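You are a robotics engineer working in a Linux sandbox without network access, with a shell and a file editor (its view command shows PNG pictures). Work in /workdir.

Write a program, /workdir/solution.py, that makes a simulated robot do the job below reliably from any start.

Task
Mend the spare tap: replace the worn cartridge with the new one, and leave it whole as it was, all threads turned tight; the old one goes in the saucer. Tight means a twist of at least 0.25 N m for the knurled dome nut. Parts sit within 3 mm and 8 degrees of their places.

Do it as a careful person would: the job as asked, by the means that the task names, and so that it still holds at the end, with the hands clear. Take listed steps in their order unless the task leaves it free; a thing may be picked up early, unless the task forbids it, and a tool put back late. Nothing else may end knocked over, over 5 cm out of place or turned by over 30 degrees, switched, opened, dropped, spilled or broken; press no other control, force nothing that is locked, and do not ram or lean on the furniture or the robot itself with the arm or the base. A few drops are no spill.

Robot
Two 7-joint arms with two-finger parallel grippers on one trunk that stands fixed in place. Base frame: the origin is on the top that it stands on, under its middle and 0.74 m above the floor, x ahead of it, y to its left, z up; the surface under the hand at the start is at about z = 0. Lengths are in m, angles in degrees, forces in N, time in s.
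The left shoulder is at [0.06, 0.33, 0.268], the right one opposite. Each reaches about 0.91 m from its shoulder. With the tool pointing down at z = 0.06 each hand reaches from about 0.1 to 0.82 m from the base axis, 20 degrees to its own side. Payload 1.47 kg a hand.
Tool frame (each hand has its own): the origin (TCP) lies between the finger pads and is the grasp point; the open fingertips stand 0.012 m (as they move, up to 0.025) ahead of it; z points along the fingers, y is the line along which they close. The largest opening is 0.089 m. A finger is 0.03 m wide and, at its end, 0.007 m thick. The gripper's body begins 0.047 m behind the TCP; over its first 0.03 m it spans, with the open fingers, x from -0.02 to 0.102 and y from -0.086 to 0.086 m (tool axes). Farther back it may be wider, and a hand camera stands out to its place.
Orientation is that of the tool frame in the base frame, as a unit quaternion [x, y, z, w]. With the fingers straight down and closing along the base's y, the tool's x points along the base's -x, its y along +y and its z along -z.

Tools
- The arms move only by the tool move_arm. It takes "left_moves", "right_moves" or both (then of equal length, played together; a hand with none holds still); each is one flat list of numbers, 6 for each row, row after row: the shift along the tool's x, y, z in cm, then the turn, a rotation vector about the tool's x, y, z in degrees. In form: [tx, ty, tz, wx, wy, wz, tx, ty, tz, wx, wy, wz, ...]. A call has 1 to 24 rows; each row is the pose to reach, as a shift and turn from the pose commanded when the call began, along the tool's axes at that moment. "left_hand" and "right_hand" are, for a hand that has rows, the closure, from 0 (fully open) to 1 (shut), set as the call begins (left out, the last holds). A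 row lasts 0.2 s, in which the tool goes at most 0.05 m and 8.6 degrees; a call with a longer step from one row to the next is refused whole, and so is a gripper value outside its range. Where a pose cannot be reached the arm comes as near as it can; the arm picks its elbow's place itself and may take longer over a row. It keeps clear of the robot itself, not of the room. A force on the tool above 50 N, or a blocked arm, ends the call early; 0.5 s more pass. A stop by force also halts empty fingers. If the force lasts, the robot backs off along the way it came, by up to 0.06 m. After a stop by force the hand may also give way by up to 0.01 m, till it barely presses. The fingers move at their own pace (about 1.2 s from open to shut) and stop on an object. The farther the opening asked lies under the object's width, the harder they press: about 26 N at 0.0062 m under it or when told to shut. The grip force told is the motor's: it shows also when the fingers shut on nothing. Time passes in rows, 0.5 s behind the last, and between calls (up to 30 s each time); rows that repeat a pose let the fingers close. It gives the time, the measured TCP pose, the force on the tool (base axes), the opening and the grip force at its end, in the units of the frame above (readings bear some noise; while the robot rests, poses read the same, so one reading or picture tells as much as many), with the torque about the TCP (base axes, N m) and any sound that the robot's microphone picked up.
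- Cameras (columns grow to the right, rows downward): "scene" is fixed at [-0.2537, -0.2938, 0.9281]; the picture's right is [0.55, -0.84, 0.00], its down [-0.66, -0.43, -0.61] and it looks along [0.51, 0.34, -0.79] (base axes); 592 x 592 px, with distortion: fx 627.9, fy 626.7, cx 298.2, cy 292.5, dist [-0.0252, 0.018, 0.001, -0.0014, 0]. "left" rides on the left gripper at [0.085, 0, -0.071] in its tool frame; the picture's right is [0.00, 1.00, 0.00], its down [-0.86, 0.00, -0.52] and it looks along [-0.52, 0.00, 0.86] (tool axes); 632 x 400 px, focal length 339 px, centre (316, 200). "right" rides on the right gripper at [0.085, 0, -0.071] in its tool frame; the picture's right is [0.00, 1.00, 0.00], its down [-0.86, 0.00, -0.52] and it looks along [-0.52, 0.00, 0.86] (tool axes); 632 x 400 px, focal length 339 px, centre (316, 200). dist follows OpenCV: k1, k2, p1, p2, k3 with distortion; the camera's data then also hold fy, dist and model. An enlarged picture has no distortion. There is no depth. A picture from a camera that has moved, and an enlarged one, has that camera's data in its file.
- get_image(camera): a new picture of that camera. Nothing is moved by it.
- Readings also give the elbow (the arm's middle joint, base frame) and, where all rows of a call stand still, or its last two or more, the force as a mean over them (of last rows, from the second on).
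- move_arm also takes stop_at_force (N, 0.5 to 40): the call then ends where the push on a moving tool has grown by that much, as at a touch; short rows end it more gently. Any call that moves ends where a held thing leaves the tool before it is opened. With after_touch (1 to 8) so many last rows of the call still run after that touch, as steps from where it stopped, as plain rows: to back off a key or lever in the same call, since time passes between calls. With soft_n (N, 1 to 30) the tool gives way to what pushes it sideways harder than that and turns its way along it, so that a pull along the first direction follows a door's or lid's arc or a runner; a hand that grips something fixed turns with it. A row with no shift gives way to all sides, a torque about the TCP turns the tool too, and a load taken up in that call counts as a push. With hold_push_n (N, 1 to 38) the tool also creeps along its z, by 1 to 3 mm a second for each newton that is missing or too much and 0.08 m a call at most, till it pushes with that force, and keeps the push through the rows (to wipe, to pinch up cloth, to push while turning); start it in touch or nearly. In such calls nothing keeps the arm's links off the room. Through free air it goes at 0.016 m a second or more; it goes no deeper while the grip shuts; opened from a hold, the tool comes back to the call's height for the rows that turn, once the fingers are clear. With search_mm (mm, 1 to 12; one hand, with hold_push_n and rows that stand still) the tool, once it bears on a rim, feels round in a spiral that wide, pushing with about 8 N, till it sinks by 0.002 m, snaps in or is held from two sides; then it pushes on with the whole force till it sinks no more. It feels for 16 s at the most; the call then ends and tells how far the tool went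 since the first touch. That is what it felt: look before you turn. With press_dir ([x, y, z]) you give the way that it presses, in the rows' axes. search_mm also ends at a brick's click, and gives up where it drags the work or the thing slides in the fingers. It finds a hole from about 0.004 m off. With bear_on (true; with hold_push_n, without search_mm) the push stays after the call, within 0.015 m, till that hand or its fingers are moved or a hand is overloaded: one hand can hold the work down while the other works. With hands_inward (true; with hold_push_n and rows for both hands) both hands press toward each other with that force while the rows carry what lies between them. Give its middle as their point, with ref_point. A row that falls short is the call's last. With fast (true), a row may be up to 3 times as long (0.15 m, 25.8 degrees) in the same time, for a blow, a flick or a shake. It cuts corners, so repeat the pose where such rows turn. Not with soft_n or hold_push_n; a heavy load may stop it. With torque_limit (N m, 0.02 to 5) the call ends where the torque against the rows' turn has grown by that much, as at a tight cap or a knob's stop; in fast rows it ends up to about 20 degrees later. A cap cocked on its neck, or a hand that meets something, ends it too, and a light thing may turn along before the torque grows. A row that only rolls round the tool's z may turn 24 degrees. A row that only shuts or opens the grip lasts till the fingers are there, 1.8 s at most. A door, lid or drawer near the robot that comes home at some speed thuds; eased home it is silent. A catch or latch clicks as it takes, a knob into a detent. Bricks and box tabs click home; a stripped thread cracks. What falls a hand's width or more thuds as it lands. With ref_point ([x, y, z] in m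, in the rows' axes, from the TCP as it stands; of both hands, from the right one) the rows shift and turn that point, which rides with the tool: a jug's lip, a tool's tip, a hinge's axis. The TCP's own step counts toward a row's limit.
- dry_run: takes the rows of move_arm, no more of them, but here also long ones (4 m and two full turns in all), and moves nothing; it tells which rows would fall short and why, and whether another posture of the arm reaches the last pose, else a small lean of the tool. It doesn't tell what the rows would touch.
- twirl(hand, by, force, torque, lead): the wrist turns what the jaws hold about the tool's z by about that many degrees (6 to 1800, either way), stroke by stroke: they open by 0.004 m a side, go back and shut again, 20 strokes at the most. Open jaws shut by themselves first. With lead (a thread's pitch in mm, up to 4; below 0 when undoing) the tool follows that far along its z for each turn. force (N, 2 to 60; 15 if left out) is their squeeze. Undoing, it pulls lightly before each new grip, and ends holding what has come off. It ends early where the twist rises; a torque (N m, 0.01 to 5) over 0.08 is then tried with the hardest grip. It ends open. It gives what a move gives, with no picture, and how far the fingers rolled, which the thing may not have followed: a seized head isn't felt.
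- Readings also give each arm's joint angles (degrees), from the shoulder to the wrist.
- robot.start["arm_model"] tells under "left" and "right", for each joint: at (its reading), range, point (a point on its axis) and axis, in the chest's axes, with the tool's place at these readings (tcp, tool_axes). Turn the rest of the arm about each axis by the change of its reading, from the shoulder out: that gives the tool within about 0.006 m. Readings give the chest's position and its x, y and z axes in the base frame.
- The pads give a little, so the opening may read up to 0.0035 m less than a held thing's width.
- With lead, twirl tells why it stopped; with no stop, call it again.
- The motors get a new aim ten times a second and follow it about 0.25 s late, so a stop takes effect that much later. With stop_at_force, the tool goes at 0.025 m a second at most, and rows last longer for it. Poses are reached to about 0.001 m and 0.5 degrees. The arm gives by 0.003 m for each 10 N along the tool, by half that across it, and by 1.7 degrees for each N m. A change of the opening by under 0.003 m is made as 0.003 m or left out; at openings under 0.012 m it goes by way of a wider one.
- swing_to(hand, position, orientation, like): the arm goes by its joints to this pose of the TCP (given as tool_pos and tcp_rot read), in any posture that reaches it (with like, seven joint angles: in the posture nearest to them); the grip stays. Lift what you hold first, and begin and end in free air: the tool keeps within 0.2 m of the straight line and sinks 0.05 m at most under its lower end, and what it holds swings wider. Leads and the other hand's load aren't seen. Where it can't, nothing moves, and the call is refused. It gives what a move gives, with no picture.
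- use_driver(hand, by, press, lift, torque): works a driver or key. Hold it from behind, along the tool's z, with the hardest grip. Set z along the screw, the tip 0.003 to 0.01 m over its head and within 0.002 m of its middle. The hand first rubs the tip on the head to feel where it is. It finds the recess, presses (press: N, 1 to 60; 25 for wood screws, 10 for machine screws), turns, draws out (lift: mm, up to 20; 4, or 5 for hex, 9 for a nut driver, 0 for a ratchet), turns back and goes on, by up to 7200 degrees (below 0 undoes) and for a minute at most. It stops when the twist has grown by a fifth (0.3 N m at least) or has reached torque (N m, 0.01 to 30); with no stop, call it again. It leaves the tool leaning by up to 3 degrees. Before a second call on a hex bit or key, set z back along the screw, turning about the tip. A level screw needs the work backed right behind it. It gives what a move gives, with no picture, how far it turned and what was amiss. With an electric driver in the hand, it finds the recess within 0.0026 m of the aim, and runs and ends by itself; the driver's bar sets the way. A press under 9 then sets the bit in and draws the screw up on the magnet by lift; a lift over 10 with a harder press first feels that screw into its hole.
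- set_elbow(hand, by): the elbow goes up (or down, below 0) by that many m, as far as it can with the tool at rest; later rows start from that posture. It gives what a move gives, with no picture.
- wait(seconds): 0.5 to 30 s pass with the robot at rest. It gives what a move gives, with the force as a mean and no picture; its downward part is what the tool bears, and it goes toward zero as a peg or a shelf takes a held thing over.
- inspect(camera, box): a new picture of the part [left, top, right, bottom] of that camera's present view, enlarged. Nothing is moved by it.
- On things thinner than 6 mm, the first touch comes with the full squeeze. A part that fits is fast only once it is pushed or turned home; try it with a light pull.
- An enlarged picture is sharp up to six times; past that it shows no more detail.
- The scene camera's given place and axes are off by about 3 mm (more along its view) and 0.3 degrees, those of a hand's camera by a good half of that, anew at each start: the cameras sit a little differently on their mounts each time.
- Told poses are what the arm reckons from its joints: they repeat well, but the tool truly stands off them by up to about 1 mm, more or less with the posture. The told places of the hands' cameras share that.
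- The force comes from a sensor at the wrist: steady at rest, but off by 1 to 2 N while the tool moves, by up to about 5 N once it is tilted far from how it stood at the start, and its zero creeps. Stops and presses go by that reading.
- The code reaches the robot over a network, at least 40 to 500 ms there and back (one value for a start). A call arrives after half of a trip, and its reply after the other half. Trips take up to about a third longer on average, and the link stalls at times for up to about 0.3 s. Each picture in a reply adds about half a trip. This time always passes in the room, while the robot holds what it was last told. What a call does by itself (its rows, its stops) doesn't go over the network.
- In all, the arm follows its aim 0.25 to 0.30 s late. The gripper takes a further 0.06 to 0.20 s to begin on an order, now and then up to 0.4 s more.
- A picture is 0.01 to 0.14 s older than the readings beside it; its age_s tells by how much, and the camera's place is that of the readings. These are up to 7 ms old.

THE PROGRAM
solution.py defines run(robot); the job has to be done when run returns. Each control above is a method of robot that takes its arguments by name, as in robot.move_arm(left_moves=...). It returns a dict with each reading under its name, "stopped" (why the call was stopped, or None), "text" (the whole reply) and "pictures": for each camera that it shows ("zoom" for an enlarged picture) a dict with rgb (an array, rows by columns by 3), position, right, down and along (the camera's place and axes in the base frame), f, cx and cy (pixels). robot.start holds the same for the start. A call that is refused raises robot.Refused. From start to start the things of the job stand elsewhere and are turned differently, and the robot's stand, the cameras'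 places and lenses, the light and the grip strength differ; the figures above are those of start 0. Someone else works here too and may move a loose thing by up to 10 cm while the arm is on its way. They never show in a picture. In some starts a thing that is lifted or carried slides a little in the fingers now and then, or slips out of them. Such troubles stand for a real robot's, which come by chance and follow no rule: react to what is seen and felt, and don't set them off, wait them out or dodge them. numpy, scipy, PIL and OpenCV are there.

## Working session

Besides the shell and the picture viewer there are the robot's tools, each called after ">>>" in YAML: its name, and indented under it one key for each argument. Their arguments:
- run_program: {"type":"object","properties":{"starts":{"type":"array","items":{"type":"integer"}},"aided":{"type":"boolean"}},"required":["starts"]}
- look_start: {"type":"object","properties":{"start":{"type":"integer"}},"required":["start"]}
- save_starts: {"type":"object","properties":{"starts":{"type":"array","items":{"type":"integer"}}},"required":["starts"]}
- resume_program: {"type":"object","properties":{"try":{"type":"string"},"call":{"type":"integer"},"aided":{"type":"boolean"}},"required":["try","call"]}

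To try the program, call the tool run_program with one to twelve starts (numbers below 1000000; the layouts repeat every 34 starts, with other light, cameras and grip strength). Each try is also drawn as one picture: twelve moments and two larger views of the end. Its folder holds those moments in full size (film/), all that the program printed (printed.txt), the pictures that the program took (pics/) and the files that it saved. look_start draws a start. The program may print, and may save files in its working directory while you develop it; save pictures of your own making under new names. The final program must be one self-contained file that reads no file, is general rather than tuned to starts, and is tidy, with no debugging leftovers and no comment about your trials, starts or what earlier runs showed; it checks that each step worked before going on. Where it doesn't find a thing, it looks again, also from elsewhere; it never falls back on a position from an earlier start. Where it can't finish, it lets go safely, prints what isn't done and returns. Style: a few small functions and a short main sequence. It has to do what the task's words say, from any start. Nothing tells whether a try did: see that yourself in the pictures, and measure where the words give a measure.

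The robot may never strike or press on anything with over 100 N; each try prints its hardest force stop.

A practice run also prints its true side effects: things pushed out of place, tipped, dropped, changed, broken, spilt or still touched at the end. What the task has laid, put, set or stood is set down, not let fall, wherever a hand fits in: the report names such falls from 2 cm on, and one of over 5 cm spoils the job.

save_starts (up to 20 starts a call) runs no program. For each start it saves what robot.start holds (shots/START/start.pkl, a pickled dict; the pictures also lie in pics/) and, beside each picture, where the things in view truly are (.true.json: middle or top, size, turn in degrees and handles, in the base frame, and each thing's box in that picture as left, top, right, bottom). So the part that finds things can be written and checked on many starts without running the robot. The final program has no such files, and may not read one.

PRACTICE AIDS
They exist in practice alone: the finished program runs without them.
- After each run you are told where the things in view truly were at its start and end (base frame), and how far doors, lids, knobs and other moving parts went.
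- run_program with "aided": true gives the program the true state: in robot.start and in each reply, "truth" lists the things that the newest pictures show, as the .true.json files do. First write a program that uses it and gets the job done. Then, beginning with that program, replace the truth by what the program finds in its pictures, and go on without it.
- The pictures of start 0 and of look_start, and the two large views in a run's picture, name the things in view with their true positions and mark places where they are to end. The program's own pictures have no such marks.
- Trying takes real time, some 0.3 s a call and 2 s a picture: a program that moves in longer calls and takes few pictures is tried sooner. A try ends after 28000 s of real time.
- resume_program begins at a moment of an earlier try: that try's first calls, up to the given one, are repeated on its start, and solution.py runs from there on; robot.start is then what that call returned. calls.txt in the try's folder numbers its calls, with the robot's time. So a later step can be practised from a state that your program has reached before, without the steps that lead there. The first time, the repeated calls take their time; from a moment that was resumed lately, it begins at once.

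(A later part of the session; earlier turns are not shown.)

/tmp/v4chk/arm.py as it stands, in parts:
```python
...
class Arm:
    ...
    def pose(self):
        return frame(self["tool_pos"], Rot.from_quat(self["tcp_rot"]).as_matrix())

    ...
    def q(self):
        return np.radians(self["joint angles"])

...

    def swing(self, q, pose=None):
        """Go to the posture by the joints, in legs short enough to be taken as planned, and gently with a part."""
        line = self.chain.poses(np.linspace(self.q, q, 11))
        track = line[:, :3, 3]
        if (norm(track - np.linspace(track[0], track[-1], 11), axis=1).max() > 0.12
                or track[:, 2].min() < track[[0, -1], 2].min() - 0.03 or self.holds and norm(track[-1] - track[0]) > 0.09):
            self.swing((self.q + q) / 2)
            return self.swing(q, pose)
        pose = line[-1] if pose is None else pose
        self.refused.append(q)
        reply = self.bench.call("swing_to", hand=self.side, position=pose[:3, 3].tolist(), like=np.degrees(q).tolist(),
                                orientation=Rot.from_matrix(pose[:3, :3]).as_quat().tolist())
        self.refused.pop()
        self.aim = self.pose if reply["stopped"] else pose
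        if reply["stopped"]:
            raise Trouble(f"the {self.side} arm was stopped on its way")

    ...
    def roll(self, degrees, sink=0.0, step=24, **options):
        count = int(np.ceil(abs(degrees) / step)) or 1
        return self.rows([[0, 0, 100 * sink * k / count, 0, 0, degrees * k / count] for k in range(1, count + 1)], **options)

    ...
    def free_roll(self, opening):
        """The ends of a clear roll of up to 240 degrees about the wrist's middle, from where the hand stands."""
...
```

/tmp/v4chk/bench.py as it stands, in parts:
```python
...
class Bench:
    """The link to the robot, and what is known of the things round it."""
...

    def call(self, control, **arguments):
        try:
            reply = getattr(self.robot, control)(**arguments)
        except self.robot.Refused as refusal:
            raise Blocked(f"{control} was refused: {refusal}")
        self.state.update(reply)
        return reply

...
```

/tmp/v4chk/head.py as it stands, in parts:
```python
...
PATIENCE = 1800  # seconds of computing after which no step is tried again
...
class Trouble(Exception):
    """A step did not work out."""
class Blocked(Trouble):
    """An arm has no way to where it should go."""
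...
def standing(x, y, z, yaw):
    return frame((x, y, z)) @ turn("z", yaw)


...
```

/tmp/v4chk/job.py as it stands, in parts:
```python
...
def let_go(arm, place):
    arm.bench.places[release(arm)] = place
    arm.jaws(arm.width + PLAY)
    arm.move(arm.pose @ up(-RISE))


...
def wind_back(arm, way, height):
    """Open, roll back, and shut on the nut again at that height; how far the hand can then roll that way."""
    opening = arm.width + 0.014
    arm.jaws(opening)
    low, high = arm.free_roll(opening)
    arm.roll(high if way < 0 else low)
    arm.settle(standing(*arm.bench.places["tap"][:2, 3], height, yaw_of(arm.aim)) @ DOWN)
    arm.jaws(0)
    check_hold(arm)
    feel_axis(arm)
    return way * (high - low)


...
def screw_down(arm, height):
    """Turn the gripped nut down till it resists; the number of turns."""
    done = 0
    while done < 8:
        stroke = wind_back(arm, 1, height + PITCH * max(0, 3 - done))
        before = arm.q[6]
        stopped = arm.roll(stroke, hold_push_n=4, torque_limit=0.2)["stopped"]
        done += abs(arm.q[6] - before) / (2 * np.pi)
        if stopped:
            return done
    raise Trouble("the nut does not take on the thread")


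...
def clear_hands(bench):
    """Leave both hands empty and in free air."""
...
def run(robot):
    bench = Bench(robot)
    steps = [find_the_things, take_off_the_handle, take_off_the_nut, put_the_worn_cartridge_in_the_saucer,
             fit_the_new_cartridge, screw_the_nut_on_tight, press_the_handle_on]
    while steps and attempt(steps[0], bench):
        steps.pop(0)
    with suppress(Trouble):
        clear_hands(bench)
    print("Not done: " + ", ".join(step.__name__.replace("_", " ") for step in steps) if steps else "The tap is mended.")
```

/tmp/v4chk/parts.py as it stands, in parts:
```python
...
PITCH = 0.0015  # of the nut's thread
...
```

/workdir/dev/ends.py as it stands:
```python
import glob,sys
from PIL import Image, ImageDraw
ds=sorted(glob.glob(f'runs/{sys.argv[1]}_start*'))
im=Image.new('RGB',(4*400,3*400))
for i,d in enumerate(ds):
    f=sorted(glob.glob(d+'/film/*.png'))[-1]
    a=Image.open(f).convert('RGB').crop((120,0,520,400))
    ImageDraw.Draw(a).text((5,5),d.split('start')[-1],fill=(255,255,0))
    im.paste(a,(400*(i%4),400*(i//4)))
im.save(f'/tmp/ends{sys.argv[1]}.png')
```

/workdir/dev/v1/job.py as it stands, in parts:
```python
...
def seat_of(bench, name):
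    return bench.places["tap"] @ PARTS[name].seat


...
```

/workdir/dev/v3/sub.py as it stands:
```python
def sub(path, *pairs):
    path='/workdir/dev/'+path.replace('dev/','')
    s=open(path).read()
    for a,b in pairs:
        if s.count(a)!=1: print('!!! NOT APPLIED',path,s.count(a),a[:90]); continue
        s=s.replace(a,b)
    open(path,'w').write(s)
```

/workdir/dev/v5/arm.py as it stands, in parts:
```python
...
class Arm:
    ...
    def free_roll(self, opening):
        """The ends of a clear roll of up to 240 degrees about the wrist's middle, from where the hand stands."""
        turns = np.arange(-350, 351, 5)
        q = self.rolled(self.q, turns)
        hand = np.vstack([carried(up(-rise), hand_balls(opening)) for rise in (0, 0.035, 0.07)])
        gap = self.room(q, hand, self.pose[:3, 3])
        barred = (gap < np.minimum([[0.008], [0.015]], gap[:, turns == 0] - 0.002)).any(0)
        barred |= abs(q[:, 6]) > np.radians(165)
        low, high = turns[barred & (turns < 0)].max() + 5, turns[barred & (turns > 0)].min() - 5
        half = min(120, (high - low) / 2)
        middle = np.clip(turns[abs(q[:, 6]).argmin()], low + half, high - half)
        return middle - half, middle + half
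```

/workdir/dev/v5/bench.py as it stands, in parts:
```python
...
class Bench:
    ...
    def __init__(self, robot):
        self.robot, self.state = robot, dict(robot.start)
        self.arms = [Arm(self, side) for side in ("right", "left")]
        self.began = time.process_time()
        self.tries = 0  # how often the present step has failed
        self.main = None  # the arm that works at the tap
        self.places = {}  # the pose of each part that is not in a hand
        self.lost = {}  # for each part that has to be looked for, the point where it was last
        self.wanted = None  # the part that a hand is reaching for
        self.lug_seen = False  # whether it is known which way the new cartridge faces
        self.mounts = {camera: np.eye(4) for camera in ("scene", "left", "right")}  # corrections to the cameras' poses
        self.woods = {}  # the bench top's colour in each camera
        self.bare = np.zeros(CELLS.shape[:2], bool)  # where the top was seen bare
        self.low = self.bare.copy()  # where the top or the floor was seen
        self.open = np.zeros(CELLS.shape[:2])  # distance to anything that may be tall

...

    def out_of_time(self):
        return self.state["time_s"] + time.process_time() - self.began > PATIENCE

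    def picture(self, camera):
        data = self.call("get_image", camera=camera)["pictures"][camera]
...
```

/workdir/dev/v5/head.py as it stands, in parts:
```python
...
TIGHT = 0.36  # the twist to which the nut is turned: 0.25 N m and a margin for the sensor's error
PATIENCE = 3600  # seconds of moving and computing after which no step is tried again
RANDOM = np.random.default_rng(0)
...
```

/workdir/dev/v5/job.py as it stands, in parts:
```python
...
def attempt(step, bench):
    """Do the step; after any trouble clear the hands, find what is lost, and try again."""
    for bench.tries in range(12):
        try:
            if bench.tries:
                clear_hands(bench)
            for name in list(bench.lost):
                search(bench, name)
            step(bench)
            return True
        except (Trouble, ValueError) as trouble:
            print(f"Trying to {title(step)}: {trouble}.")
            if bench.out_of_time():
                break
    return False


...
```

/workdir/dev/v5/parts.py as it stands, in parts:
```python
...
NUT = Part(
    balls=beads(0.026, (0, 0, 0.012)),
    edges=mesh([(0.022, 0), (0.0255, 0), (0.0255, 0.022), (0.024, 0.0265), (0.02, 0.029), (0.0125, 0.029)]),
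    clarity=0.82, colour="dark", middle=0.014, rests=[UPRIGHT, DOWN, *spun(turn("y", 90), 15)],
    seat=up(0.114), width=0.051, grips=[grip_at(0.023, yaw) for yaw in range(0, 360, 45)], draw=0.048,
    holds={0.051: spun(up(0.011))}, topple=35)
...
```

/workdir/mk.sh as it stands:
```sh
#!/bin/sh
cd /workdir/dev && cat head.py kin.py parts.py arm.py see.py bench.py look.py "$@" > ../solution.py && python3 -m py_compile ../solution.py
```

```bash
cd /workdir/dev && python3 - <<'E'
from sub import sub
sub('arm.py',
('''        barred |= abs(q[:, 6]) > np.radians(165)
        low, high = turns[barred & (turns < 0)].max() + 5, turns[barred & (turns > 0)].min() - 5
        half = min(120, (high - low) / 2)
        middle = np.clip(turns[abs(q[:, 6]).argmin()], low + half, high - half)
''','''        straight = turns[abs(q[:, 6]).argmin()]
        low = np.max(turns[barred & (turns < 0)] + 5, initial=straight - 160)
        high = np.min(turns[barred & (turns > 0)] - 5, initial=straight + 160)
        half = min(120, (high - low) / 2)
        middle = np.clip(straight, low + half, high - half)
'''),
('''    def swing(self, q, pose=None):''','''    def swing(self, q, pose=None, halvings=7):'''),
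('''            self.swing((self.q + q) / 2)
            return self.swing(q, pose)
''','''            if not halvings:
                raise Blocked(f"the {self.side} arm does not keep to the planned way")
            self.swing((self.q + q) / 2, None, halvings - 1)
            return self.swing(q, pose, halvings - 1)
'''))
sub('head.py',
('PATIENCE = 3600  # seconds of moving and computing after which no step is tried again',
 'PATIENCE = 2400  # seconds of moving and computing after which the job is given up'))
sub('bench.py',
('''        self.began = time.process_time()
''','''        self.deadline = self.clock() + PATIENCE
'''),
('''    def call(self, control, **arguments):
        try:
''','''    def clock(self):
        return self.state["time_s"] + time.process_time()

    def call(self, control, **arguments):
        if self.clock() > self.deadline:
            raise Trouble("the time is up")
        try:
'''),
('''    def out_of_time(self):
        return self.state["time_s"] + time.process_time() - self.began > PATIENCE

''',''))
sub('job.py',
('''    low, high = arm.free_roll(opening)
    arm.roll(high''','''    low, high = arm.free_roll(opening)
    if high - low < 30:
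        raise Blocked(f"the {arm.side} hand has no room to turn the nut")
    arm.roll(high'''),
('''    done = 0
    while done < 8:
''','''    done = asked = 0
    while asked < 8:
'''),
('''        done += abs(arm.q[6] - before) / (2 * np.pi)
''','''        done, asked = done + abs(arm.q[6] - before) / (2 * np.pi), asked + stroke / 360
'''),
('''            if bench.out_of_time():
''','''            if bench.clock() > bench.deadline:
'''),
('''    with suppress(Trouble):
        clear_hands(bench)
    print(''','''    bench.deadline = bench.clock() + 200
    with suppress(Trouble):
        clear_hands(bench)
    print('''))
E
cat > stuck.py <<'E'

# ---- dev only: go on from a moment in screw_down
def run(robot):
    bench = Bench(robot)
    bench.deadline = bench.clock() + 150
    bench.open[:] = 1
    arm = bench.arms[0]
    bench.places["tap"] = standing(*arm.pose[:2, 3], 0, 270)
    arm.holds, arm.width, arm.grip = "nut", NUT.width, NUT.grips[0]
    _fr = arm.free_roll
    def fr(o):
        r = _fr(o); print("q6 %.1f" % np.degrees(arm.q[6]), "range", r); return r
    arm.free_roll = fr
    seat = seat_of(bench, "nut")
    print("turns", screw_down(arm, (seat @ arm.grip)[2, 3] - 2 * PITCH))
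    for _ in range(10):
        print("Tz", arm["torque"][2])
        if arm["torque"][2] > TIGHT:
            return let_go(arm, seat)
        arm.roll(2.5, step=1)
E
cd /workdir && grep -n "out_of_time\|began" dev/{head,kin,parts,arm,see,bench,look,job}.py; grep -n "while \|def swing" dev/{head,kin,parts,arm,see,bench,look,job}.py; ./mk.sh job.py stuck.py
```

```text
dev/arm.py:119:            while before[way[-1]] >= 0:
dev/arm.py:137:    def swing(self, q, pose=None, halvings=7):
dev/arm.py:188:        while True:
dev/bench.py:131:        while merit.max() > -9:
dev/job.py:285:    while done < turns or not comes_off(arm):
dev/job.py:298:    while asked < 8:
dev/job.py:439:    while steps and attempt(steps[0], bench):
```

>>> resume_program:
  try: "032_start460"
  call: 356

```text
start 460: the program ran to its end; ended at 750 s after 25 calls; force stops 0; side effects: none; picture: runs/034_start460/film.png
truly, at the start (base frame, m): new cartridge middle [0.245, 0.303, 0.033], turned -146.0 degrees; knurled dome nut middle [0.08, 0.17, 0.128], turned 90.0 degrees; tap handle middle [0.08, 0.135, 0.165], turned 90.0 degrees; scrap tray top [0.06, 0.46, 0.004], turned 90.0 degrees
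truly, at the end (base frame, m): new cartridge middle [0.081, 0.17, 0.129], turned 93.0 degrees; knurled dome nut middle [0.08, 0.17, 0.128], turned 119.0 degrees; tap handle middle [0.219, -0.023, 0.021], turned 81.0 degrees; worn cartridge middle [0.052, 0.456, 0.037], turned -106.0 degrees; scrap tray top [0.06, 0.46, 0.004], turned 90.0 degrees; leaflet middle [-0.215, 0.143, 0.133], turned 101.0 degrees; saucer middle [0.06, 0.46, 0.012], turned 90.0 degrees
q6 170.7 range (np.float64(-150.0), np.float64(-10.0))
q6 161.4 range (np.float64(-140.0), np.float64(0.0))
q6 162.5 range (np.float64(-145.0), np.float64(-5.0))
turns 0.9672222222222222
Tz -0.13
Tz 0.16
Tz 0.2
Tz 0.24
Tz 0.34
Tz 0.37
```

```bash
cd /workdir && ./mk.sh job.py && mkdir -p dev/v6 && cp dev/{head,kin,parts,arm,see,bench,look,job}.py solution.py dev/v6/ && diff dev/v5/solution_clean.py solution.py; awk 'length>120' solution.py | wc -l; md5sum solution.py
```

```text
29c29
< PATIENCE = 3600  # seconds of moving and computing after which no step is tried again
---
> PATIENCE = 2400  # seconds of moving and computing after which the job is given up
424c424
<     def swing(self, q, pose=None):
---
>     def swing(self, q, pose=None, halvings=7):
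431,432c431,434
<             self.swing((self.q + q) / 2)
<             return self.swing(q, pose)
---
>             if not halvings:
>                 raise Blocked(f"the {self.side} arm does not keep to the planned way")
>             self.swing((self.q + q) / 2, None, halvings - 1)
>             return self.swing(q, pose, halvings - 1)
506,507c508,510
<         barred |= abs(q[:, 6]) > np.radians(165)
<         low, high = turns[barred & (turns < 0)].max() + 5, turns[barred & (turns > 0)].min() - 5
---
>         straight = turns[abs(q[:, 6]).argmin()]
>         low = np.max(turns[barred & (turns < 0)] + 5, initial=straight - 160)
>         high = np.min(turns[barred & (turns > 0)] - 5, initial=straight + 160)
509c512
<         middle = np.clip(turns[abs(q[:, 6]).argmin()], low + half, high - half)
---
>         middle = np.clip(straight, low + half, high - half)
712c715
<         self.began = time.process_time()
---
>         self.deadline = self.clock() + PATIENCE
724a728,730
>     def clock(self):
>         return self.state["time_s"] + time.process_time()
> 
725a732,733
>         if self.clock() > self.deadline:
>             raise Trouble("the time is up")
733,735d740
<     def out_of_time(self):
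<         return self.state["time_s"] + time.process_time() - self.began > PATIENCE
< 
1292a1298,1299
>     if high - low < 30:
>         raise Blocked(f"the {arm.side} hand has no room to turn the nut")
1326,1327c1333,1334
<     done = 0
<     while done < 8:
---
>     done = asked = 0
>     while asked < 8:
1331c1338
<         done += abs(arm.q[6] - before) / (2 * np.pi)
---
>         done, asked = done + abs(arm.q[6] - before) / (2 * np.pi), asked + stroke / 360
1459c1466
<             if bench.out_of_time():
---
>             if bench.clock() > bench.deadline:
1469a1477
>     bench.deadline = bench.clock() + 200
0
8f86de4c9d465dbf035c07ac4a3b48cc  solution.py
```

>>> run_program:
  starts: [442,443,445,451,455,457,465,473,475,494,507,528]
  aided: false

```text
start 442: the program ran to its end; ended at 355 s after 242 calls; force stops 0; side effects: none; picture: runs/035_start442/film.png
truly, at the start (base frame, m): new cartridge middle [0.238, -0.064, 0.033], turned 96.0 degrees; knurled dome nut middle [0.17, 0.08, 0.128], turned -90.0 degrees; tap handle middle [0.17, 0.115, 0.165], turned -90.0 degrees; leaflet middle [0.439, 0.171, 0.133], turned -95.0 degrees
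truly, at the end (base frame, m): knurled dome nut middle [0.17, 0.08, 0.128], turned -159.0 degrees; tap handle middle [0.17, 0.115, 0.165], turned -89.0 degrees; worn cartridge middle [0.188, -0.211, 0.037], turned -88.0 degrees; scrap tray top [0.19, -0.21, 0.004], turned -90.0 degrees; leaflet middle [0.439, 0.171, 0.133], turned -95.0 degrees; saucer middle [0.19, -0.21, 0.012], turned -90.0 degrees
The tap is mended.

start 443: the program ran to its end; ended at 368 s after 241 calls; force stops 0; side effects: none; picture: runs/035_start443/film.png
truly, at the start (base frame, m): new cartridge middle [0.048, 0.129, 0.033], turned 2.0 degrees; knurled dome nut middle [0.17, 0.08, 0.128], turned -90.0 degrees; tap handle middle [0.17, 0.115, 0.165], turned -90.0 degrees; scrap tray top [0.166, -0.138, 0.004], turned 97.0 degrees; leaflet middle [0.437, 0.176, 0.133], turned -81.0 degrees; saucer middle [0.166, -0.138, 0.012], turned 97.0 degrees
truly, at the end (base frame, m): knurled dome nut middle [0.17, 0.08, 0.128], turned 24.0 degrees; tap handle middle [0.17, 0.115, 0.165], turned -90.0 degrees; worn cartridge middle [0.166, -0.14, 0.037], turned -149.0 degrees; scrap tray top [0.166, -0.138, 0.004], turned 97.0 degrees; leaflet middle [0.437, 0.176, 0.133], turned -81.0 degrees; saucer middle [0.166, -0.138, 0.012], turned 97.0 degrees
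The tap is mended.

start 445: the program ran to its end; ended at 501 s after 274 calls; force stops 0; side effects: none; picture: runs/035_start445/film.png
truly, at the start (base frame, m): new cartridge middle [0.036, -0.101, 0.033], turned -124.0 degrees; knurled dome nut middle [0.17, 0.13, 0.128], turned -90.0 degrees; tap handle middle [0.17, 0.165, 0.165], turned -90.0 degrees; scrap tray top [0.19, -0.021, 0.004], turned -46.0 degrees; leaflet middle [0.455, 0.174, 0.133], turned -90.0 degrees; saucer middle [0.19, -0.021, 0.012], turned -46.0 degrees
truly, at the end (base frame, m): new cartridge middle [0.169, 0.13, 0.129], turned -89.0 degrees; knurled dome nut middle [0.17, 0.13, 0.128], turned 71.0 degrees; tap handle middle [0.17, 0.165, 0.165], turned -89.0 degrees; worn cartridge middle [0.186, -0.021, 0.037], turned -146.0 degrees; scrap tray top [0.19, -0.021, 0.004], turned -46.0 degrees; saucer middle [0.19, -0.021, 0.012], turned -46.0 degrees; leaflet middle [0.455, 0.174, 0.133], turned -90.0 degrees
Trying to screw the nut on tight: the nut is not where it should be.
The tap is mended.

start 451: the program ran to its end; ended at 595 s after 382 calls; force stops 0; side effects: none; picture: runs/035_start451/film.png
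truly, at the start (base frame, m): new cartridge middle [0.005, -0.125, 0.033], turned -60.0 degrees; knurled dome nut middle [0.17, -0.02, 0.128], turned -90.0 degrees; tap handle middle [0.17, 0.015, 0.165], turned -90.0 degrees; scrap tray top [0.178, -0.196, 0.004], turned 79.0 degrees; leaflet middle [0.464, -0.054, 0.133], turned -100.0 degrees
truly, at the end (base frame, m): knurled dome nut middle [0.17, -0.02, 0.128], turned 179.0 degrees; tap handle middle [0.17, 0.015, 0.165], turned -90.0 degrees; worn cartridge middle [0.177, -0.194, 0.037], turned -143.0 degrees; scrap tray top [0.178, -0.196, 0.004], turned 79.0 degrees; saucer middle [0.178, -0.196, 0.012], turned 79.0 degrees; leaflet middle [0.464, -0.054, 0.133], turned -100.0 degrees
Trying to take off the handle: the handle is not where it should be.
Trying to fit the new cartridge: the new cartridge is not where it should be.
The tap is mended.

start 455: the program ran to its end; ended at 427 s after 285 calls; force stops 0; side effects: none; picture: runs/035_start455/film.png
truly, at the start (base frame, m): knurled dome nut middle [0.17, 0.08, 0.128], turned -90.0 degrees; tap handle middle [0.17, 0.115, 0.165], turned -90.0 degrees; scrap tray top [0.19, -0.21, 0.004], turned -90.0 degrees; leaflet middle [0.45, 0.003, 0.133], turned -86.0 degrees
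truly, at the end (base frame, m): knurled dome nut middle [0.17, 0.08, 0.128], turned 35.0 degrees; tap handle middle [0.17, 0.115, 0.165], turned -90.0 degrees; worn cartridge middle [0.19, -0.21, 0.037], turned 164.0 degrees; scrap tray top [0.19, -0.21, 0.004], turned -90.0 degrees; leaflet middle [0.45, 0.003, 0.133], turned -86.0 degrees; saucer middle [0.19, -0.21, 0.012], turned -90.0 degrees
The tap is mended.

start 457: the program ran to its end; ended at 394 s after 236 calls; force stops 0; side effects: none; picture: runs/035_start457/film.png
truly, at the start (base frame, m): new cartridge middle [0.29, 0.127, 0.033], turned 101.0 degrees; knurled dome nut middle [0.13, 0.02, 0.128], turned 90.0 degrees; tap handle middle [0.13, -0.015, 0.165], turned 90.0 degrees; scrap tray top [0.241, 0.292, 0.004], turned -139.0 degrees
truly, at the end (base frame, m): new cartridge middle [0.131, 0.02, 0.129], turned 90.0 degrees; knurled dome nut middle [0.13, 0.02, 0.128], turned -142.0 degrees; tap handle middle [0.13, -0.015, 0.165], turned 90.0 degrees; worn cartridge middle [0.242, 0.291, 0.037], turned 131.0 degrees; scrap tray top [0.241, 0.292, 0.004], turned -139.0 degrees; leaflet middle [-0.173, 0.002, 0.133], turned 93.0 degrees; saucer middle [0.241, 0.292, 0.012], turned -139.0 degrees
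The tap is mended.

start 465: the program ran to its end; ended at 378 s after 250 calls; force stops 0; side effects: none; picture: runs/035_start465/film.png
truly, at the start (base frame, m): new cartridge middle [0.187, -0.02, 0.033], turned -23.0 degrees; knurled dome nut middle [0.17, 0.13, 0.128], turned -90.0 degrees; tap handle middle [0.17, 0.165, 0.165], turned -90.0 degrees; scrap tray top [0.101, -0.146, 0.004], turned -101.0 degrees; leaflet middle [0.434, 0.103, 0.133], turned -106.0 degrees
truly, at the end (base frame, m): knurled dome nut middle [0.17, 0.13, 0.128], turned 68.0 degrees; tap handle middle [0.17, 0.165, 0.165], turned -90.0 degrees; worn cartridge middle [0.099, -0.146, 0.037], turned -88.0 degrees; scrap tray top [0.101, -0.146, 0.004], turned -101.0 degrees; leaflet middle [0.434, 0.103, 0.133], turned -106.0 degrees; saucer middle [0.101, -0.146, 0.012], turned -101.0 degrees
The tap is mended.

start 473: the program ran to its end; ended at 663 s after 401 calls; force stops 0; side effects: none; picture: runs/035_start473/film.png
truly, at the start (base frame, m): new cartridge middle [0.18, 0.292, 0.033], turned -117.0 degrees; knurled dome nut middle [0.08, 0.17, 0.128], turned 90.0 degrees; tap handle middle [0.08, 0.135, 0.165], turned 90.0 degrees
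truly, at the end (base frame, m): new cartridge middle [0.082, 0.17, 0.129], turned 89.0 degrees; knurled dome nut middle [0.08, 0.17, 0.128], turned 159.0 degrees; tap handle middle [0.08, 0.135, 0.165], turned 89.0 degrees; worn cartridge middle [0.058, 0.46, 0.037], turned -126.0 degrees; scrap tray top [0.06, 0.46, 0.004], turned 90.0 degrees; leaflet middle [-0.221, 0.203, 0.133], turned 98.0 degrees; saucer middle [0.06, 0.46, 0.012], turned 90.0 degrees
Trying to take off the nut: the nut does not come up.
Trying to fit the new cartridge: the new cartridge is not where it should be.
The tap is mended.

start 475: the program ran to its end; ended at 374 s after 249 calls; force stops 0; side effects: none; picture: runs/035_start475/film.png
truly, at the start (base frame, m): new cartridge middle [0.164, -0.082, 0.033], turned 112.0 degrees; knurled dome nut middle [0.17, 0.08, 0.128], turned -90.0 degrees; tap handle middle [0.17, 0.115, 0.165], turned -90.0 degrees; leaflet middle [0.422, 0.032, 0.133], turned -104.0 degrees
truly, at the end (base frame, m): knurled dome nut middle [0.17, 0.08, 0.128], turned 70.0 degrees; tap handle middle [0.17, 0.115, 0.165], turned -90.0 degrees; worn cartridge middle [0.19, -0.209, 0.037], turned -127.0 degrees; scrap tray top [0.19, -0.21, 0.004], turned -90.0 degrees; leaflet middle [0.422, 0.032, 0.133], turned -104.0 degrees; saucer middle [0.19, -0.21, 0.012], turned -90.0 degrees
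The tap is mended.

start 494: the program ran to its end; ended at 571 s after 358 calls; force stops 0; side effects: none; picture: runs/035_start494/film.png
truly, at the start (base frame, m): new cartridge middle [0.245, 0.303, 0.033], turned -146.0 degrees; knurled dome nut middle [0.08, 0.17, 0.128], turned 90.0 degrees; tap handle middle [0.08, 0.135, 0.165], turned 90.0 degrees
truly, at the end (base frame, m): new cartridge middle [0.082, 0.17, 0.129], turned 89.0 degrees; knurled dome nut middle [0.08, 0.17, 0.128], turned 162.0 degrees; tap handle middle [0.08, 0.135, 0.165], turned 89.0 degrees; worn cartridge middle [0.061, 0.456, 0.037], turned -104.0 degrees; scrap tray top [0.06, 0.46, 0.004], turned 90.0 degrees; leaflet middle [-0.215, 0.143, 0.133], turned 101.0 degrees; saucer middle [0.06, 0.46, 0.012], turned 90.0 degrees
Trying to take off the nut: the nut does not come up.
The tap is mended.

start 507: the program ran to its end; ended at 611 s after 406 calls; force stops 0; side effects: none; picture: runs/035_start507/film.png
truly, at the start (base frame, m): new cartridge middle [0.18, 0.292, 0.033], turned -117.0 degrees; knurled dome nut middle [0.08, 0.17, 0.128], turned 90.0 degrees; tap handle middle [0.08, 0.135, 0.165], turned 90.0 degrees
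truly, at the end (base frame, m): new cartridge middle [0.082, 0.17, 0.129], turned 90.0 degrees; knurled dome nut middle [0.08, 0.17, 0.128], turned -134.0 degrees; tap handle middle [0.08, 0.135, 0.165], turned 89.0 degrees; worn cartridge middle [0.061, 0.458, 0.037], turned -132.0 degrees; scrap tray top [0.06, 0.46, 0.004], turned 90.0 degrees; leaflet middle [-0.221, 0.203, 0.133], turned 98.0 degrees; saucer middle [0.06, 0.46, 0.012], turned 90.0 degrees
Trying to fit the new cartridge: the new cartridge is not where it should be.
The tap is mended.

start 528: the program ran to its end; ended at 509 s after 318 calls; force stops 0; side effects: none; picture: runs/035_start528/film.png
truly, at the start (base frame, m): new cartridge middle [0.245, 0.303, 0.033], turned -146.0 degrees; knurled dome nut middle [0.08, 0.17, 0.128], turned 90.0 degrees; tap handle middle [0.08, 0.135, 0.165], turned 90.0 degrees; scrap tray top [0.06, 0.46, 0.004], turned 90.0 degrees
truly, at the end (base frame, m): knurled dome nut middle [0.08, 0.17, 0.128], turned 160.0 degrees; tap handle middle [0.08, 0.135, 0.165], turned 90.0 degrees; worn cartridge middle [0.056, 0.458, 0.037], turned -135.0 degrees; scrap tray top [0.06, 0.46, 0.004], turned 90.0 degrees; leaflet middle [-0.215, 0.143, 0.133], turned 101.0 degrees; saucer middle [0.06, 0.46, 0.012], turned 90.0 degrees
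Trying to press the handle on: the right arm cannot get there.
The tap is mended.
```

```bash
cd /workdir && python3 dev/ends.py 035; ls runs/035_start494/film; awk '{print $1,$2,$4}' runs/035_start494/calls.txt | awk 'BEGIN{p=""}{if($3!=p){if(p!="")printf "%s %s %s x%s; ", s,t,p,n; s=$1;t=$2;n=0;p=$3} n++}END{print s,t,p,"x"n}' | cut -c1-1500
```

```text
00_0s.png
01_23s.png
02_54s.png
03_81s.png
04_106s.png
05_137s.png
06_184s.png
07_230s.png
08_290s.png
09_360s.png
10_469s.png
11_571s.png
1 1.8 move_arm x1; 2 3.5 swing_to x1; 3 3.6 dry_run x1; 4 5.5 move_arm x1; 5 12.1 swing_to x1; 6 12.3 dry_run x1; 7 12.4 get_image x3; 10 15.4 inspect x1; 11 16.4 move_arm x1; 12 23.5 swing_to x1; 13 23.6 dry_run x1; 14 24.5 move_arm x1; 15 31.5 swing_to x1; 16 31.6 dry_run x1; 17 31.8 get_image x3; 20 38.2 swing_to x1; 21 39.9 move_arm x1; 22 43.0 swing_to x2; 24 46.4 dry_run x1; 25 50.5 swing_to x1; 26 50.7 get_image x1; 27 50.9 inspect x1; 28 53.6 swing_to x1; 29 53.8 get_image x1; 30 54.0 inspect x1; 31 56.7 swing_to x1; 32 56.8 get_image x1; 33 57.0 inspect x1; 34 58.3 swing_to x1; 35 61.2 move_arm x1; 36 61.3 get_image x1; 37 61.5 inspect x1; 38 63.1 move_arm x2; 40 72.9 swing_to x2; 42 74.4 dry_run x1; 43 76.5 move_arm x4; 47 85.8 swing_to x4; 51 89.5 dry_run x1; 52 90.3 move_arm x6; 58 103.1 swing_to x1; 59 103.3 dry_run x1; 60 103.4 get_image x1; 61 103.6 inspect x1; 62 105.7 swing_to x1; 63 105.8 dry_run x1; 64 105.9 get_image x1; 65 106.2 inspect x1; 66 110.2 swing_to x1; 67 110.4 dry_run x1; 68 110.5 get_image x1; 69 110.7 inspect x1; 70 113.7 move_arm x1; 71 116.3 swing_to x1; 72 116.4 dry_run x1; 73 116.6 get_image x1; 74 116.9 inspect x1; 75 118.1 move_arm x4; 79 129.1 swing_to x1; 80 129.3 dry_run x1; 81 130.2 move_arm x6; 87 141.7 swing_to x1; 88 141.8 dry_run x1;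 89 142.9 move_arm x53; 142 230.0 swing_to x1; 143 230.2 dry_run x1; 144 230.3 get_image x1; 145 230.5 inspect x1; 146 232.6 swing_to x2; 148 235.0 dry_run x1; 149 235.2 get_image x1; 150 235.4 inspe
```

View /tmp/ends035.png

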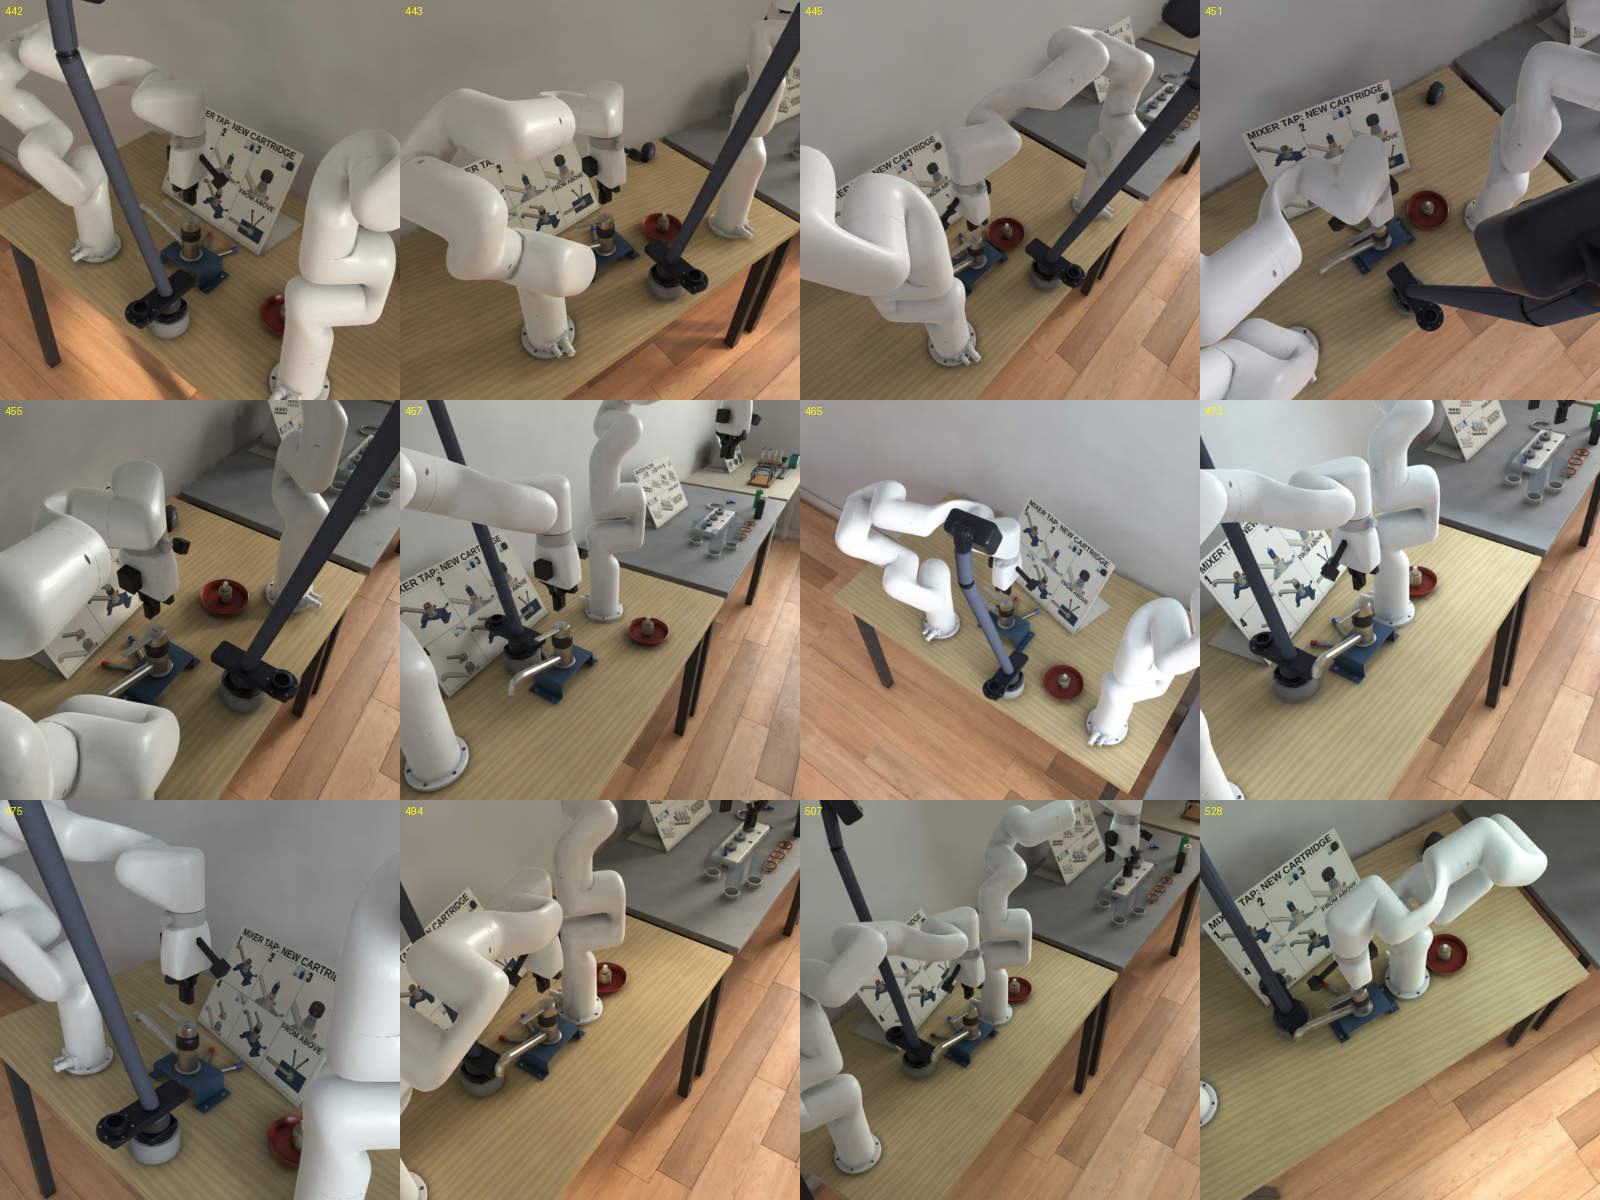

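```bash
cd /workdir && cat > dev/late.py <<'E'

# ---- dev only: the time runs out with the handle in the air
_lift = lift
def lift(arm):
    global lift
    _lift(arm)
    lift = _lift
    arm.bench.deadline = arm.bench.clock()
E
./mk.sh job.py late.py
```

```text
(no output)
```

>>> resume_program:
  try: "035_start442"
  call: 1

```text
start 442: the program ran to its end; ended at 65 s after 48 calls; force stops 0; side effects: none; picture: runs/036_start442/film.png
truly, at the start (base frame, m): new cartridge middle [0.238, -0.064, 0.033], turned 96.0 degrees; knurled dome nut middle [0.17, 0.08, 0.128], turned -90.0 degrees; tap handle middle [0.17, 0.115, 0.165], turned -90.0 degrees; leaflet middle [0.439, 0.171, 0.133], turned -95.0 degrees
truly, at the end (base frame, m): new cartridge middle [0.238, -0.064, 0.033], turned 96.0 degrees; knurled dome nut middle [0.17, 0.08, 0.128], turned -90.0 degrees; tap handle middle [0.386, -0.12, 0.021], turned -120.0 degrees; worn cartridge middle [0.169, 0.08, 0.129], turned -90.0 degrees; scrap tray top [0.19, -0.21, 0.004], turned -90.0 degrees; saucer middle [0.19, -0.21, 0.012], turned -90.0 degrees; tape measure middle [0.52, -0.39, 0.033], turned -70.0 degrees; leaflet middle [0.439, 0.171, 0.133], turned -95.0 degrees
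Trying to take off the handle: the time is up.
Not done: take off the handle, take off the nut, put the worn cartridge in the saucer, fit the new cartridge, screw the nut on tight, press the handle on.
```

```bash
cd /workdir && ./mk.sh job.py && md5sum solution.py dev/v6/solution.py
```

```text
8f86de4c9d465dbf035c07ac4a3b48cc  solution.py
8f86de4c9d465dbf035c07ac4a3b48cc  dev/v6/solution.py
```

>>> run_program:
  starts: [444,446,447,448,449,450,452,453,454,456,458,459]
  aided: false

```text
start 444: the program ran to its end; ended at 504 s after 281 calls; force stops 0; side effects: none; picture: runs/037_start444/film.png
truly, at the start (base frame, m): new cartridge middle [0.075, -0.079, 0.033], turned 18.0 degrees; knurled dome nut middle [0.17, 0.18, 0.128], turned -90.0 degrees; tap handle middle [0.17, 0.215, 0.165], turned -90.0 degrees; scrap tray top [0.19, -0.11, 0.004], turned -90.0 degrees; leaflet middle [0.421, 0.204, 0.133], turned -85.0 degrees
truly, at the end (base frame, m): knurled dome nut middle [0.17, 0.18, 0.128], turned 83.0 degrees; tap handle middle [0.17, 0.215, 0.165], turned -90.0 degrees; worn cartridge middle [0.191, -0.109, 0.037], turned -132.0 degrees; scrap tray top [0.19, -0.11, 0.004], turned -90.0 degrees; leaflet middle [0.421, 0.204, 0.133], turned -85.0 degrees; saucer middle [0.19, -0.11, 0.012], turned -90.0 degrees
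Trying to fit the new cartridge: the new cartridge does not go in.
The tap is mended.

start 446: the program ran to its end; ended at 427 s after 242 calls; force stops 0; side effects: none; picture: runs/037_start446/film.png
truly, at the start (base frame, m): new cartridge middle [0.091, -0.04, 0.033], turned 103.0 degrees; knurled dome nut middle [0.17, 0.08, 0.128], turned -90.0 degrees; tap handle middle [0.17, 0.115, 0.165], turned -90.0 degrees; scrap tray top [0.19, -0.21, 0.004], turned -90.0 degrees; leaflet middle [0.466, 0.194, 0.133], turned -90.0 degrees; saucer middle [0.19, -0.21, 0.012], turned -90.0 degrees
truly, at the end (base frame, m): knurled dome nut middle [0.17, 0.08, 0.128], turned -112.0 degrees; tap handle middle [0.17, 0.115, 0.165], turned -90.0 degrees; worn cartridge middle [0.187, -0.207, 0.037], turned -156.0 degrees; scrap tray top [0.19, -0.21, 0.004], turned -90.0 degrees; leaflet middle [0.466, 0.194, 0.133], turned -90.0 degrees; saucer middle [0.19, -0.21, 0.012], turned -90.0 degrees
The tap is mended.

start 447: the program ran to its end; ended at 364 s after 238 calls; force stops 0; side effects: none; picture: runs/037_start447/film.png
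truly, at the start (base frame, m): new cartridge middle [0.014, -0.1, 0.033], turned 91.0 degrees; knurled dome nut middle [0.17, 0.08, 0.128], turned -90.0 degrees; tap handle middle [0.17, 0.115, 0.165], turned -90.0 degrees; scrap tray top [0.19, -0.21, 0.004], turned -90.0 degrees; leaflet middle [0.456, -0.005, 0.133], turned -100.0 degrees
truly, at the end (base frame, m): knurled dome nut middle [0.17, 0.08, 0.128], turned 26.0 degrees; tap handle middle [0.17, 0.115, 0.165], turned -90.0 degrees; worn cartridge middle [0.186, -0.21, 0.037], turned -115.0 degrees; scrap tray top [0.19, -0.21, 0.004], turned -90.0 degrees; leaflet middle [0.456, -0.005, 0.133], turned -100.0 degrees; saucer middle [0.19, -0.21, 0.012], turned -90.0 degrees
The tap is mended.

start 448: the program ran to its end; ended at 441 s after 246 calls; force stops 0; side effects: none; picture: runs/037_start448/film.png
truly, at the start (base frame, m): new cartridge middle [0.127, -0.074, 0.033], turned 130.0 degrees; knurled dome nut middle [0.17, 0.08, 0.128], turned -90.0 degrees; tap handle middle [0.17, 0.115, 0.165], turned -90.0 degrees; scrap tray top [0.19, -0.21, 0.004], turned -90.0 degrees; leaflet middle [0.428, 0.035, 0.133], turned -85.0 degrees; saucer middle [0.19, -0.21, 0.012], turned -90.0 degrees
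truly, at the end (base frame, m): knurled dome nut middle [0.17, 0.08, 0.128], turned -103.0 degrees; tap handle middle [0.17, 0.115, 0.165], turned -90.0 degrees; worn cartridge middle [0.19, -0.207, 0.037], turned -136.0 degrees; scrap tray top [0.19, -0.21, 0.004], turned -90.0 degrees; leaflet middle [0.428, 0.035, 0.133], turned -85.0 degrees; saucer middle [0.19, -0.21, 0.012], turned -90.0 degrees
The tap is mended.

start 449: the program ran to its end; ended at 469 s after 267 calls; force stops 0; side effects: none; picture: runs/037_start449/film.png
truly, at the start (base frame, m): new cartridge middle [0.111, -0.04, 0.033], turned 46.0 degrees; knurled dome nut middle [0.17, 0.08, 0.128], turned -90.0 degrees; tap handle middle [0.17, 0.115, 0.165], turned -90.0 degrees; scrap tray top [0.19, -0.21, 0.004], turned -90.0 degrees; leaflet middle [0.481, 0.131, 0.133], turned -96.0 degrees; saucer middle [0.19, -0.21, 0.012], turned -90.0 degrees
truly, at the end (base frame, m): knurled dome nut middle [0.17, 0.08, 0.128], turned 65.0 degrees; tap handle middle [0.17, 0.115, 0.165], turned -90.0 degrees; worn cartridge middle [0.188, -0.21, 0.037], turned -134.0 degrees; scrap tray top [0.19, -0.21, 0.004], turned -90.0 degrees; leaflet middle [0.481, 0.131, 0.133], turned -96.0 degrees; saucer middle [0.19, -0.21, 0.012], turned -90.0 degrees
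Trying to press the handle on: the handle is not where it should be.
The tap is mended.

start 450: the program ran to its end; ended at 439 s after 245 calls; force stops 0; side effects: none; picture: runs/037_start450/film.png
truly, at the start (base frame, m): new cartridge middle [0.039, 0.094, 0.033], turned -101.0 degrees; knurled dome nut middle [0.17, 0.13, 0.128], turned -90.0 degrees; tap handle middle [0.17, 0.165, 0.165], turned -90.0 degrees; leaflet middle [0.429, 0.096, 0.133], turned -100.0 degrees
truly, at the end (base frame, m): knurled dome nut middle [0.17, 0.13, 0.128], turned 130.0 degrees; tap handle middle [0.169, 0.165, 0.165], turned -89.0 degrees; worn cartridge middle [0.19, -0.159, 0.037], turned -144.0 degrees; scrap tray top [0.19, -0.16, 0.004], turned -90.0 degrees; leaflet middle [0.429, 0.096, 0.133], turned -100.0 degrees; saucer middle [0.19, -0.16, 0.012], turned -90.0 degrees
Trying to take off the nut: the nut is not where it should be.
The tap is mended.

start 452: the program ran to its end; ended at 444 s after 255 calls; force stops 0; side effects: none; picture: runs/037_start452/film.png
truly, at the start (base frame, m): new cartridge middle [0.043, -0.111, 0.033], turned -139.0 degrees; knurled dome nut middle [0.17, 0.08, 0.128], turned -90.0 degrees; tap handle middle [0.17, 0.115, 0.165], turned -90.0 degrees; scrap tray top [0.172, -0.104, 0.004], turned -21.0 degrees; leaflet middle [0.404, 0.155, 0.133], turned -81.0 degrees; saucer middle [0.172, -0.104, 0.012], turned -21.0 degrees
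truly, at the end (base frame, m): knurled dome nut middle [0.17, 0.08, 0.128], turned -55.0 degrees; tap handle middle [0.17, 0.115, 0.165], turned -90.0 degrees; worn cartridge middle [0.173, -0.103, 0.037], turned -88.0 degrees; scrap tray top [0.172, -0.104, 0.004], turned -21.0 degrees; leaflet middle [0.404, 0.155, 0.133], turned -81.0 degrees; saucer middle [0.172, -0.104, 0.012], turned -21.0 degrees
The tap is mended.

start 453: the program ran to its end; ended at 374 s after 233 calls; force stops 0; side effects: none; picture: runs/037_start453/film.png
truly, at the start (base frame, m): new cartridge middle [0.109, -0.061, 0.033], turned 48.0 degrees; knurled dome nut middle [0.17, 0.08, 0.128], turned -90.0 degrees; tap handle middle [0.17, 0.115, 0.165], turned -90.0 degrees; scrap tray top [0.19, -0.21, 0.004], turned -90.0 degrees; leaflet middle [0.43, -0.032, 0.133], turned -94.0 degrees; saucer middle [0.19, -0.21, 0.012], turned -90.0 degrees
truly, at the end (base frame, m): knurled dome nut middle [0.17, 0.08, 0.128], turned -95.0 degrees; tap handle middle [0.17, 0.115, 0.165], turned -89.0 degrees; worn cartridge middle [0.19, -0.209, 0.037], turned 172.0 degrees; scrap tray top [0.19, -0.21, 0.004], turned -90.0 degrees; leaflet middle [0.43, -0.032, 0.133], turned -94.0 degrees; saucer middle [0.19, -0.21, 0.012], turned -90.0 degrees
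The tap is mended.

start 454: the program ran to its end; ended at 408 s after 265 calls; force stops 0; side effects: none; picture: runs/037_start454/film.png
truly, at the start (base frame, m): new cartridge middle [0.263, -0.022, 0.033], turned 152.0 degrees; knurled dome nut middle [0.17, 0.08, 0.128], turned -90.0 degrees; tap handle middle [0.17, 0.115, 0.165], turned -90.0 degrees; leaflet middle [0.479, 0.085, 0.133], turned -97.0 degrees; saucer middle [0.19, -0.21, 0.012], turned -90.0 degrees
truly, at the end (base frame, m): knurled dome nut middle [0.17, 0.08, 0.128], turned -15.0 degrees; tap handle middle [0.17, 0.115, 0.165], turned -90.0 degrees; worn cartridge middle [0.188, -0.205, 0.037], turned -124.0 degrees; scrap tray top [0.19, -0.21, 0.004], turned -90.0 degrees; leaflet middle [0.479, 0.085, 0.133], turned -97.0 degrees; saucer middle [0.19, -0.21, 0.012], turned -90.0 degrees
Trying to fit the new cartridge: the new cartridge is not where it should be.
The tap is mended.

start 456: the program ran to its end; ended at 366 s after 239 calls; force stops 0; side effects: none; picture: runs/037_start456/film.png
truly, at the start (base frame, m): new cartridge middle [0.195, -0.036, 0.033], turned -95.0 degrees; knurled dome nut middle [0.17, 0.13, 0.128], turned -90.0 degrees; tap handle middle [0.17, 0.165, 0.165], turned -90.0 degrees; scrap tray top [0.083, -0.15, 0.004], turned -166.0 degrees; leaflet middle [0.478, 0.199, 0.133], turned -95.0 degrees
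truly, at the end (base frame, m): knurled dome nut middle [0.17, 0.13, 0.128], turned -73.0 degrees; tap handle middle [0.17, 0.165, 0.165], turned -90.0 degrees; worn cartridge middle [0.08, -0.15, 0.037], turned -89.0 degrees; scrap tray top [0.083, -0.15, 0.004], turned -166.0 degrees; leaflet middle [0.478, 0.199, 0.133], turned -95.0 degrees; saucer middle [0.083, -0.15, 0.012], turned -166.0 degrees
The tap is mended.

start 458: the program ran to its end; ended at 445 s after 287 calls; force stops 0; side effects: none; picture: runs/037_start458/film.png
truly, at the start (base frame, m): new cartridge middle [0.076, -0.108, 0.033], turned -99.0 degrees; knurled dome nut middle [0.17, 0.08, 0.128], turned -90.0 degrees; tap handle middle [0.17, 0.115, 0.165], turned -90.0 degrees; scrap tray top [0.19, -0.21, 0.004], turned -90.0 degrees; leaflet middle [0.445, -0.018, 0.133], turned -93.0 degrees; saucer middle [0.19, -0.21, 0.012], turned -90.0 degrees
truly, at the end (base frame, m): knurled dome nut middle [0.17, 0.08, 0.128], turned 52.0 degrees; tap handle middle [0.17, 0.115, 0.165], turned -90.0 degrees; worn cartridge middle [0.19, -0.212, 0.037], turned -126.0 degrees; scrap tray top [0.19, -0.21, 0.004], turned -90.0 degrees; leaflet middle [0.445, -0.018, 0.133], turned -93.0 degrees; saucer middle [0.19, -0.21, 0.012], turned -90.0 degrees
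Trying to screw the nut on tight: the nut is not where it should be.
Trying to screw the nut on tight: the nut does not sit on the thread.
The tap is mended.

start 459: the program ran to its end; ended at 494 s after 347 calls; force stops 0; side effects: none; picture: runs/037_start459/film.png
truly, at the start (base frame, m): new cartridge middle [0.194, -0.106, 0.033], turned 155.0 degrees; knurled dome nut middle [0.17, 0.08, 0.128], turned -90.0 degrees; tap handle middle [0.17, 0.115, 0.165], turned -90.0 degrees; leaflet middle [0.406, -0.019, 0.133], turned -100.0 degrees; saucer middle [0.19, -0.21, 0.012], turned -90.0 degrees
truly, at the end (base frame, m): knurled dome nut middle [0.17, 0.08, 0.128], turned -15.0 degrees; tap handle middle [0.17, 0.115, 0.165], turned -90.0 degrees; worn cartridge middle [0.188, -0.21, 0.037], turned -88.0 degrees; scrap tray top [0.19, -0.21, 0.004], turned -90.0 degrees; leaflet middle [0.406, -0.019, 0.133], turned -100.0 degrees; saucer middle [0.19, -0.21, 0.012], turned -90.0 degrees
Trying to screw the nut on tight: the nut does not sit on the thread.
The tap is mended.
```

```bash
cd /workdir && python3 dev/ends.py 037
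```

```text
(no output)
```

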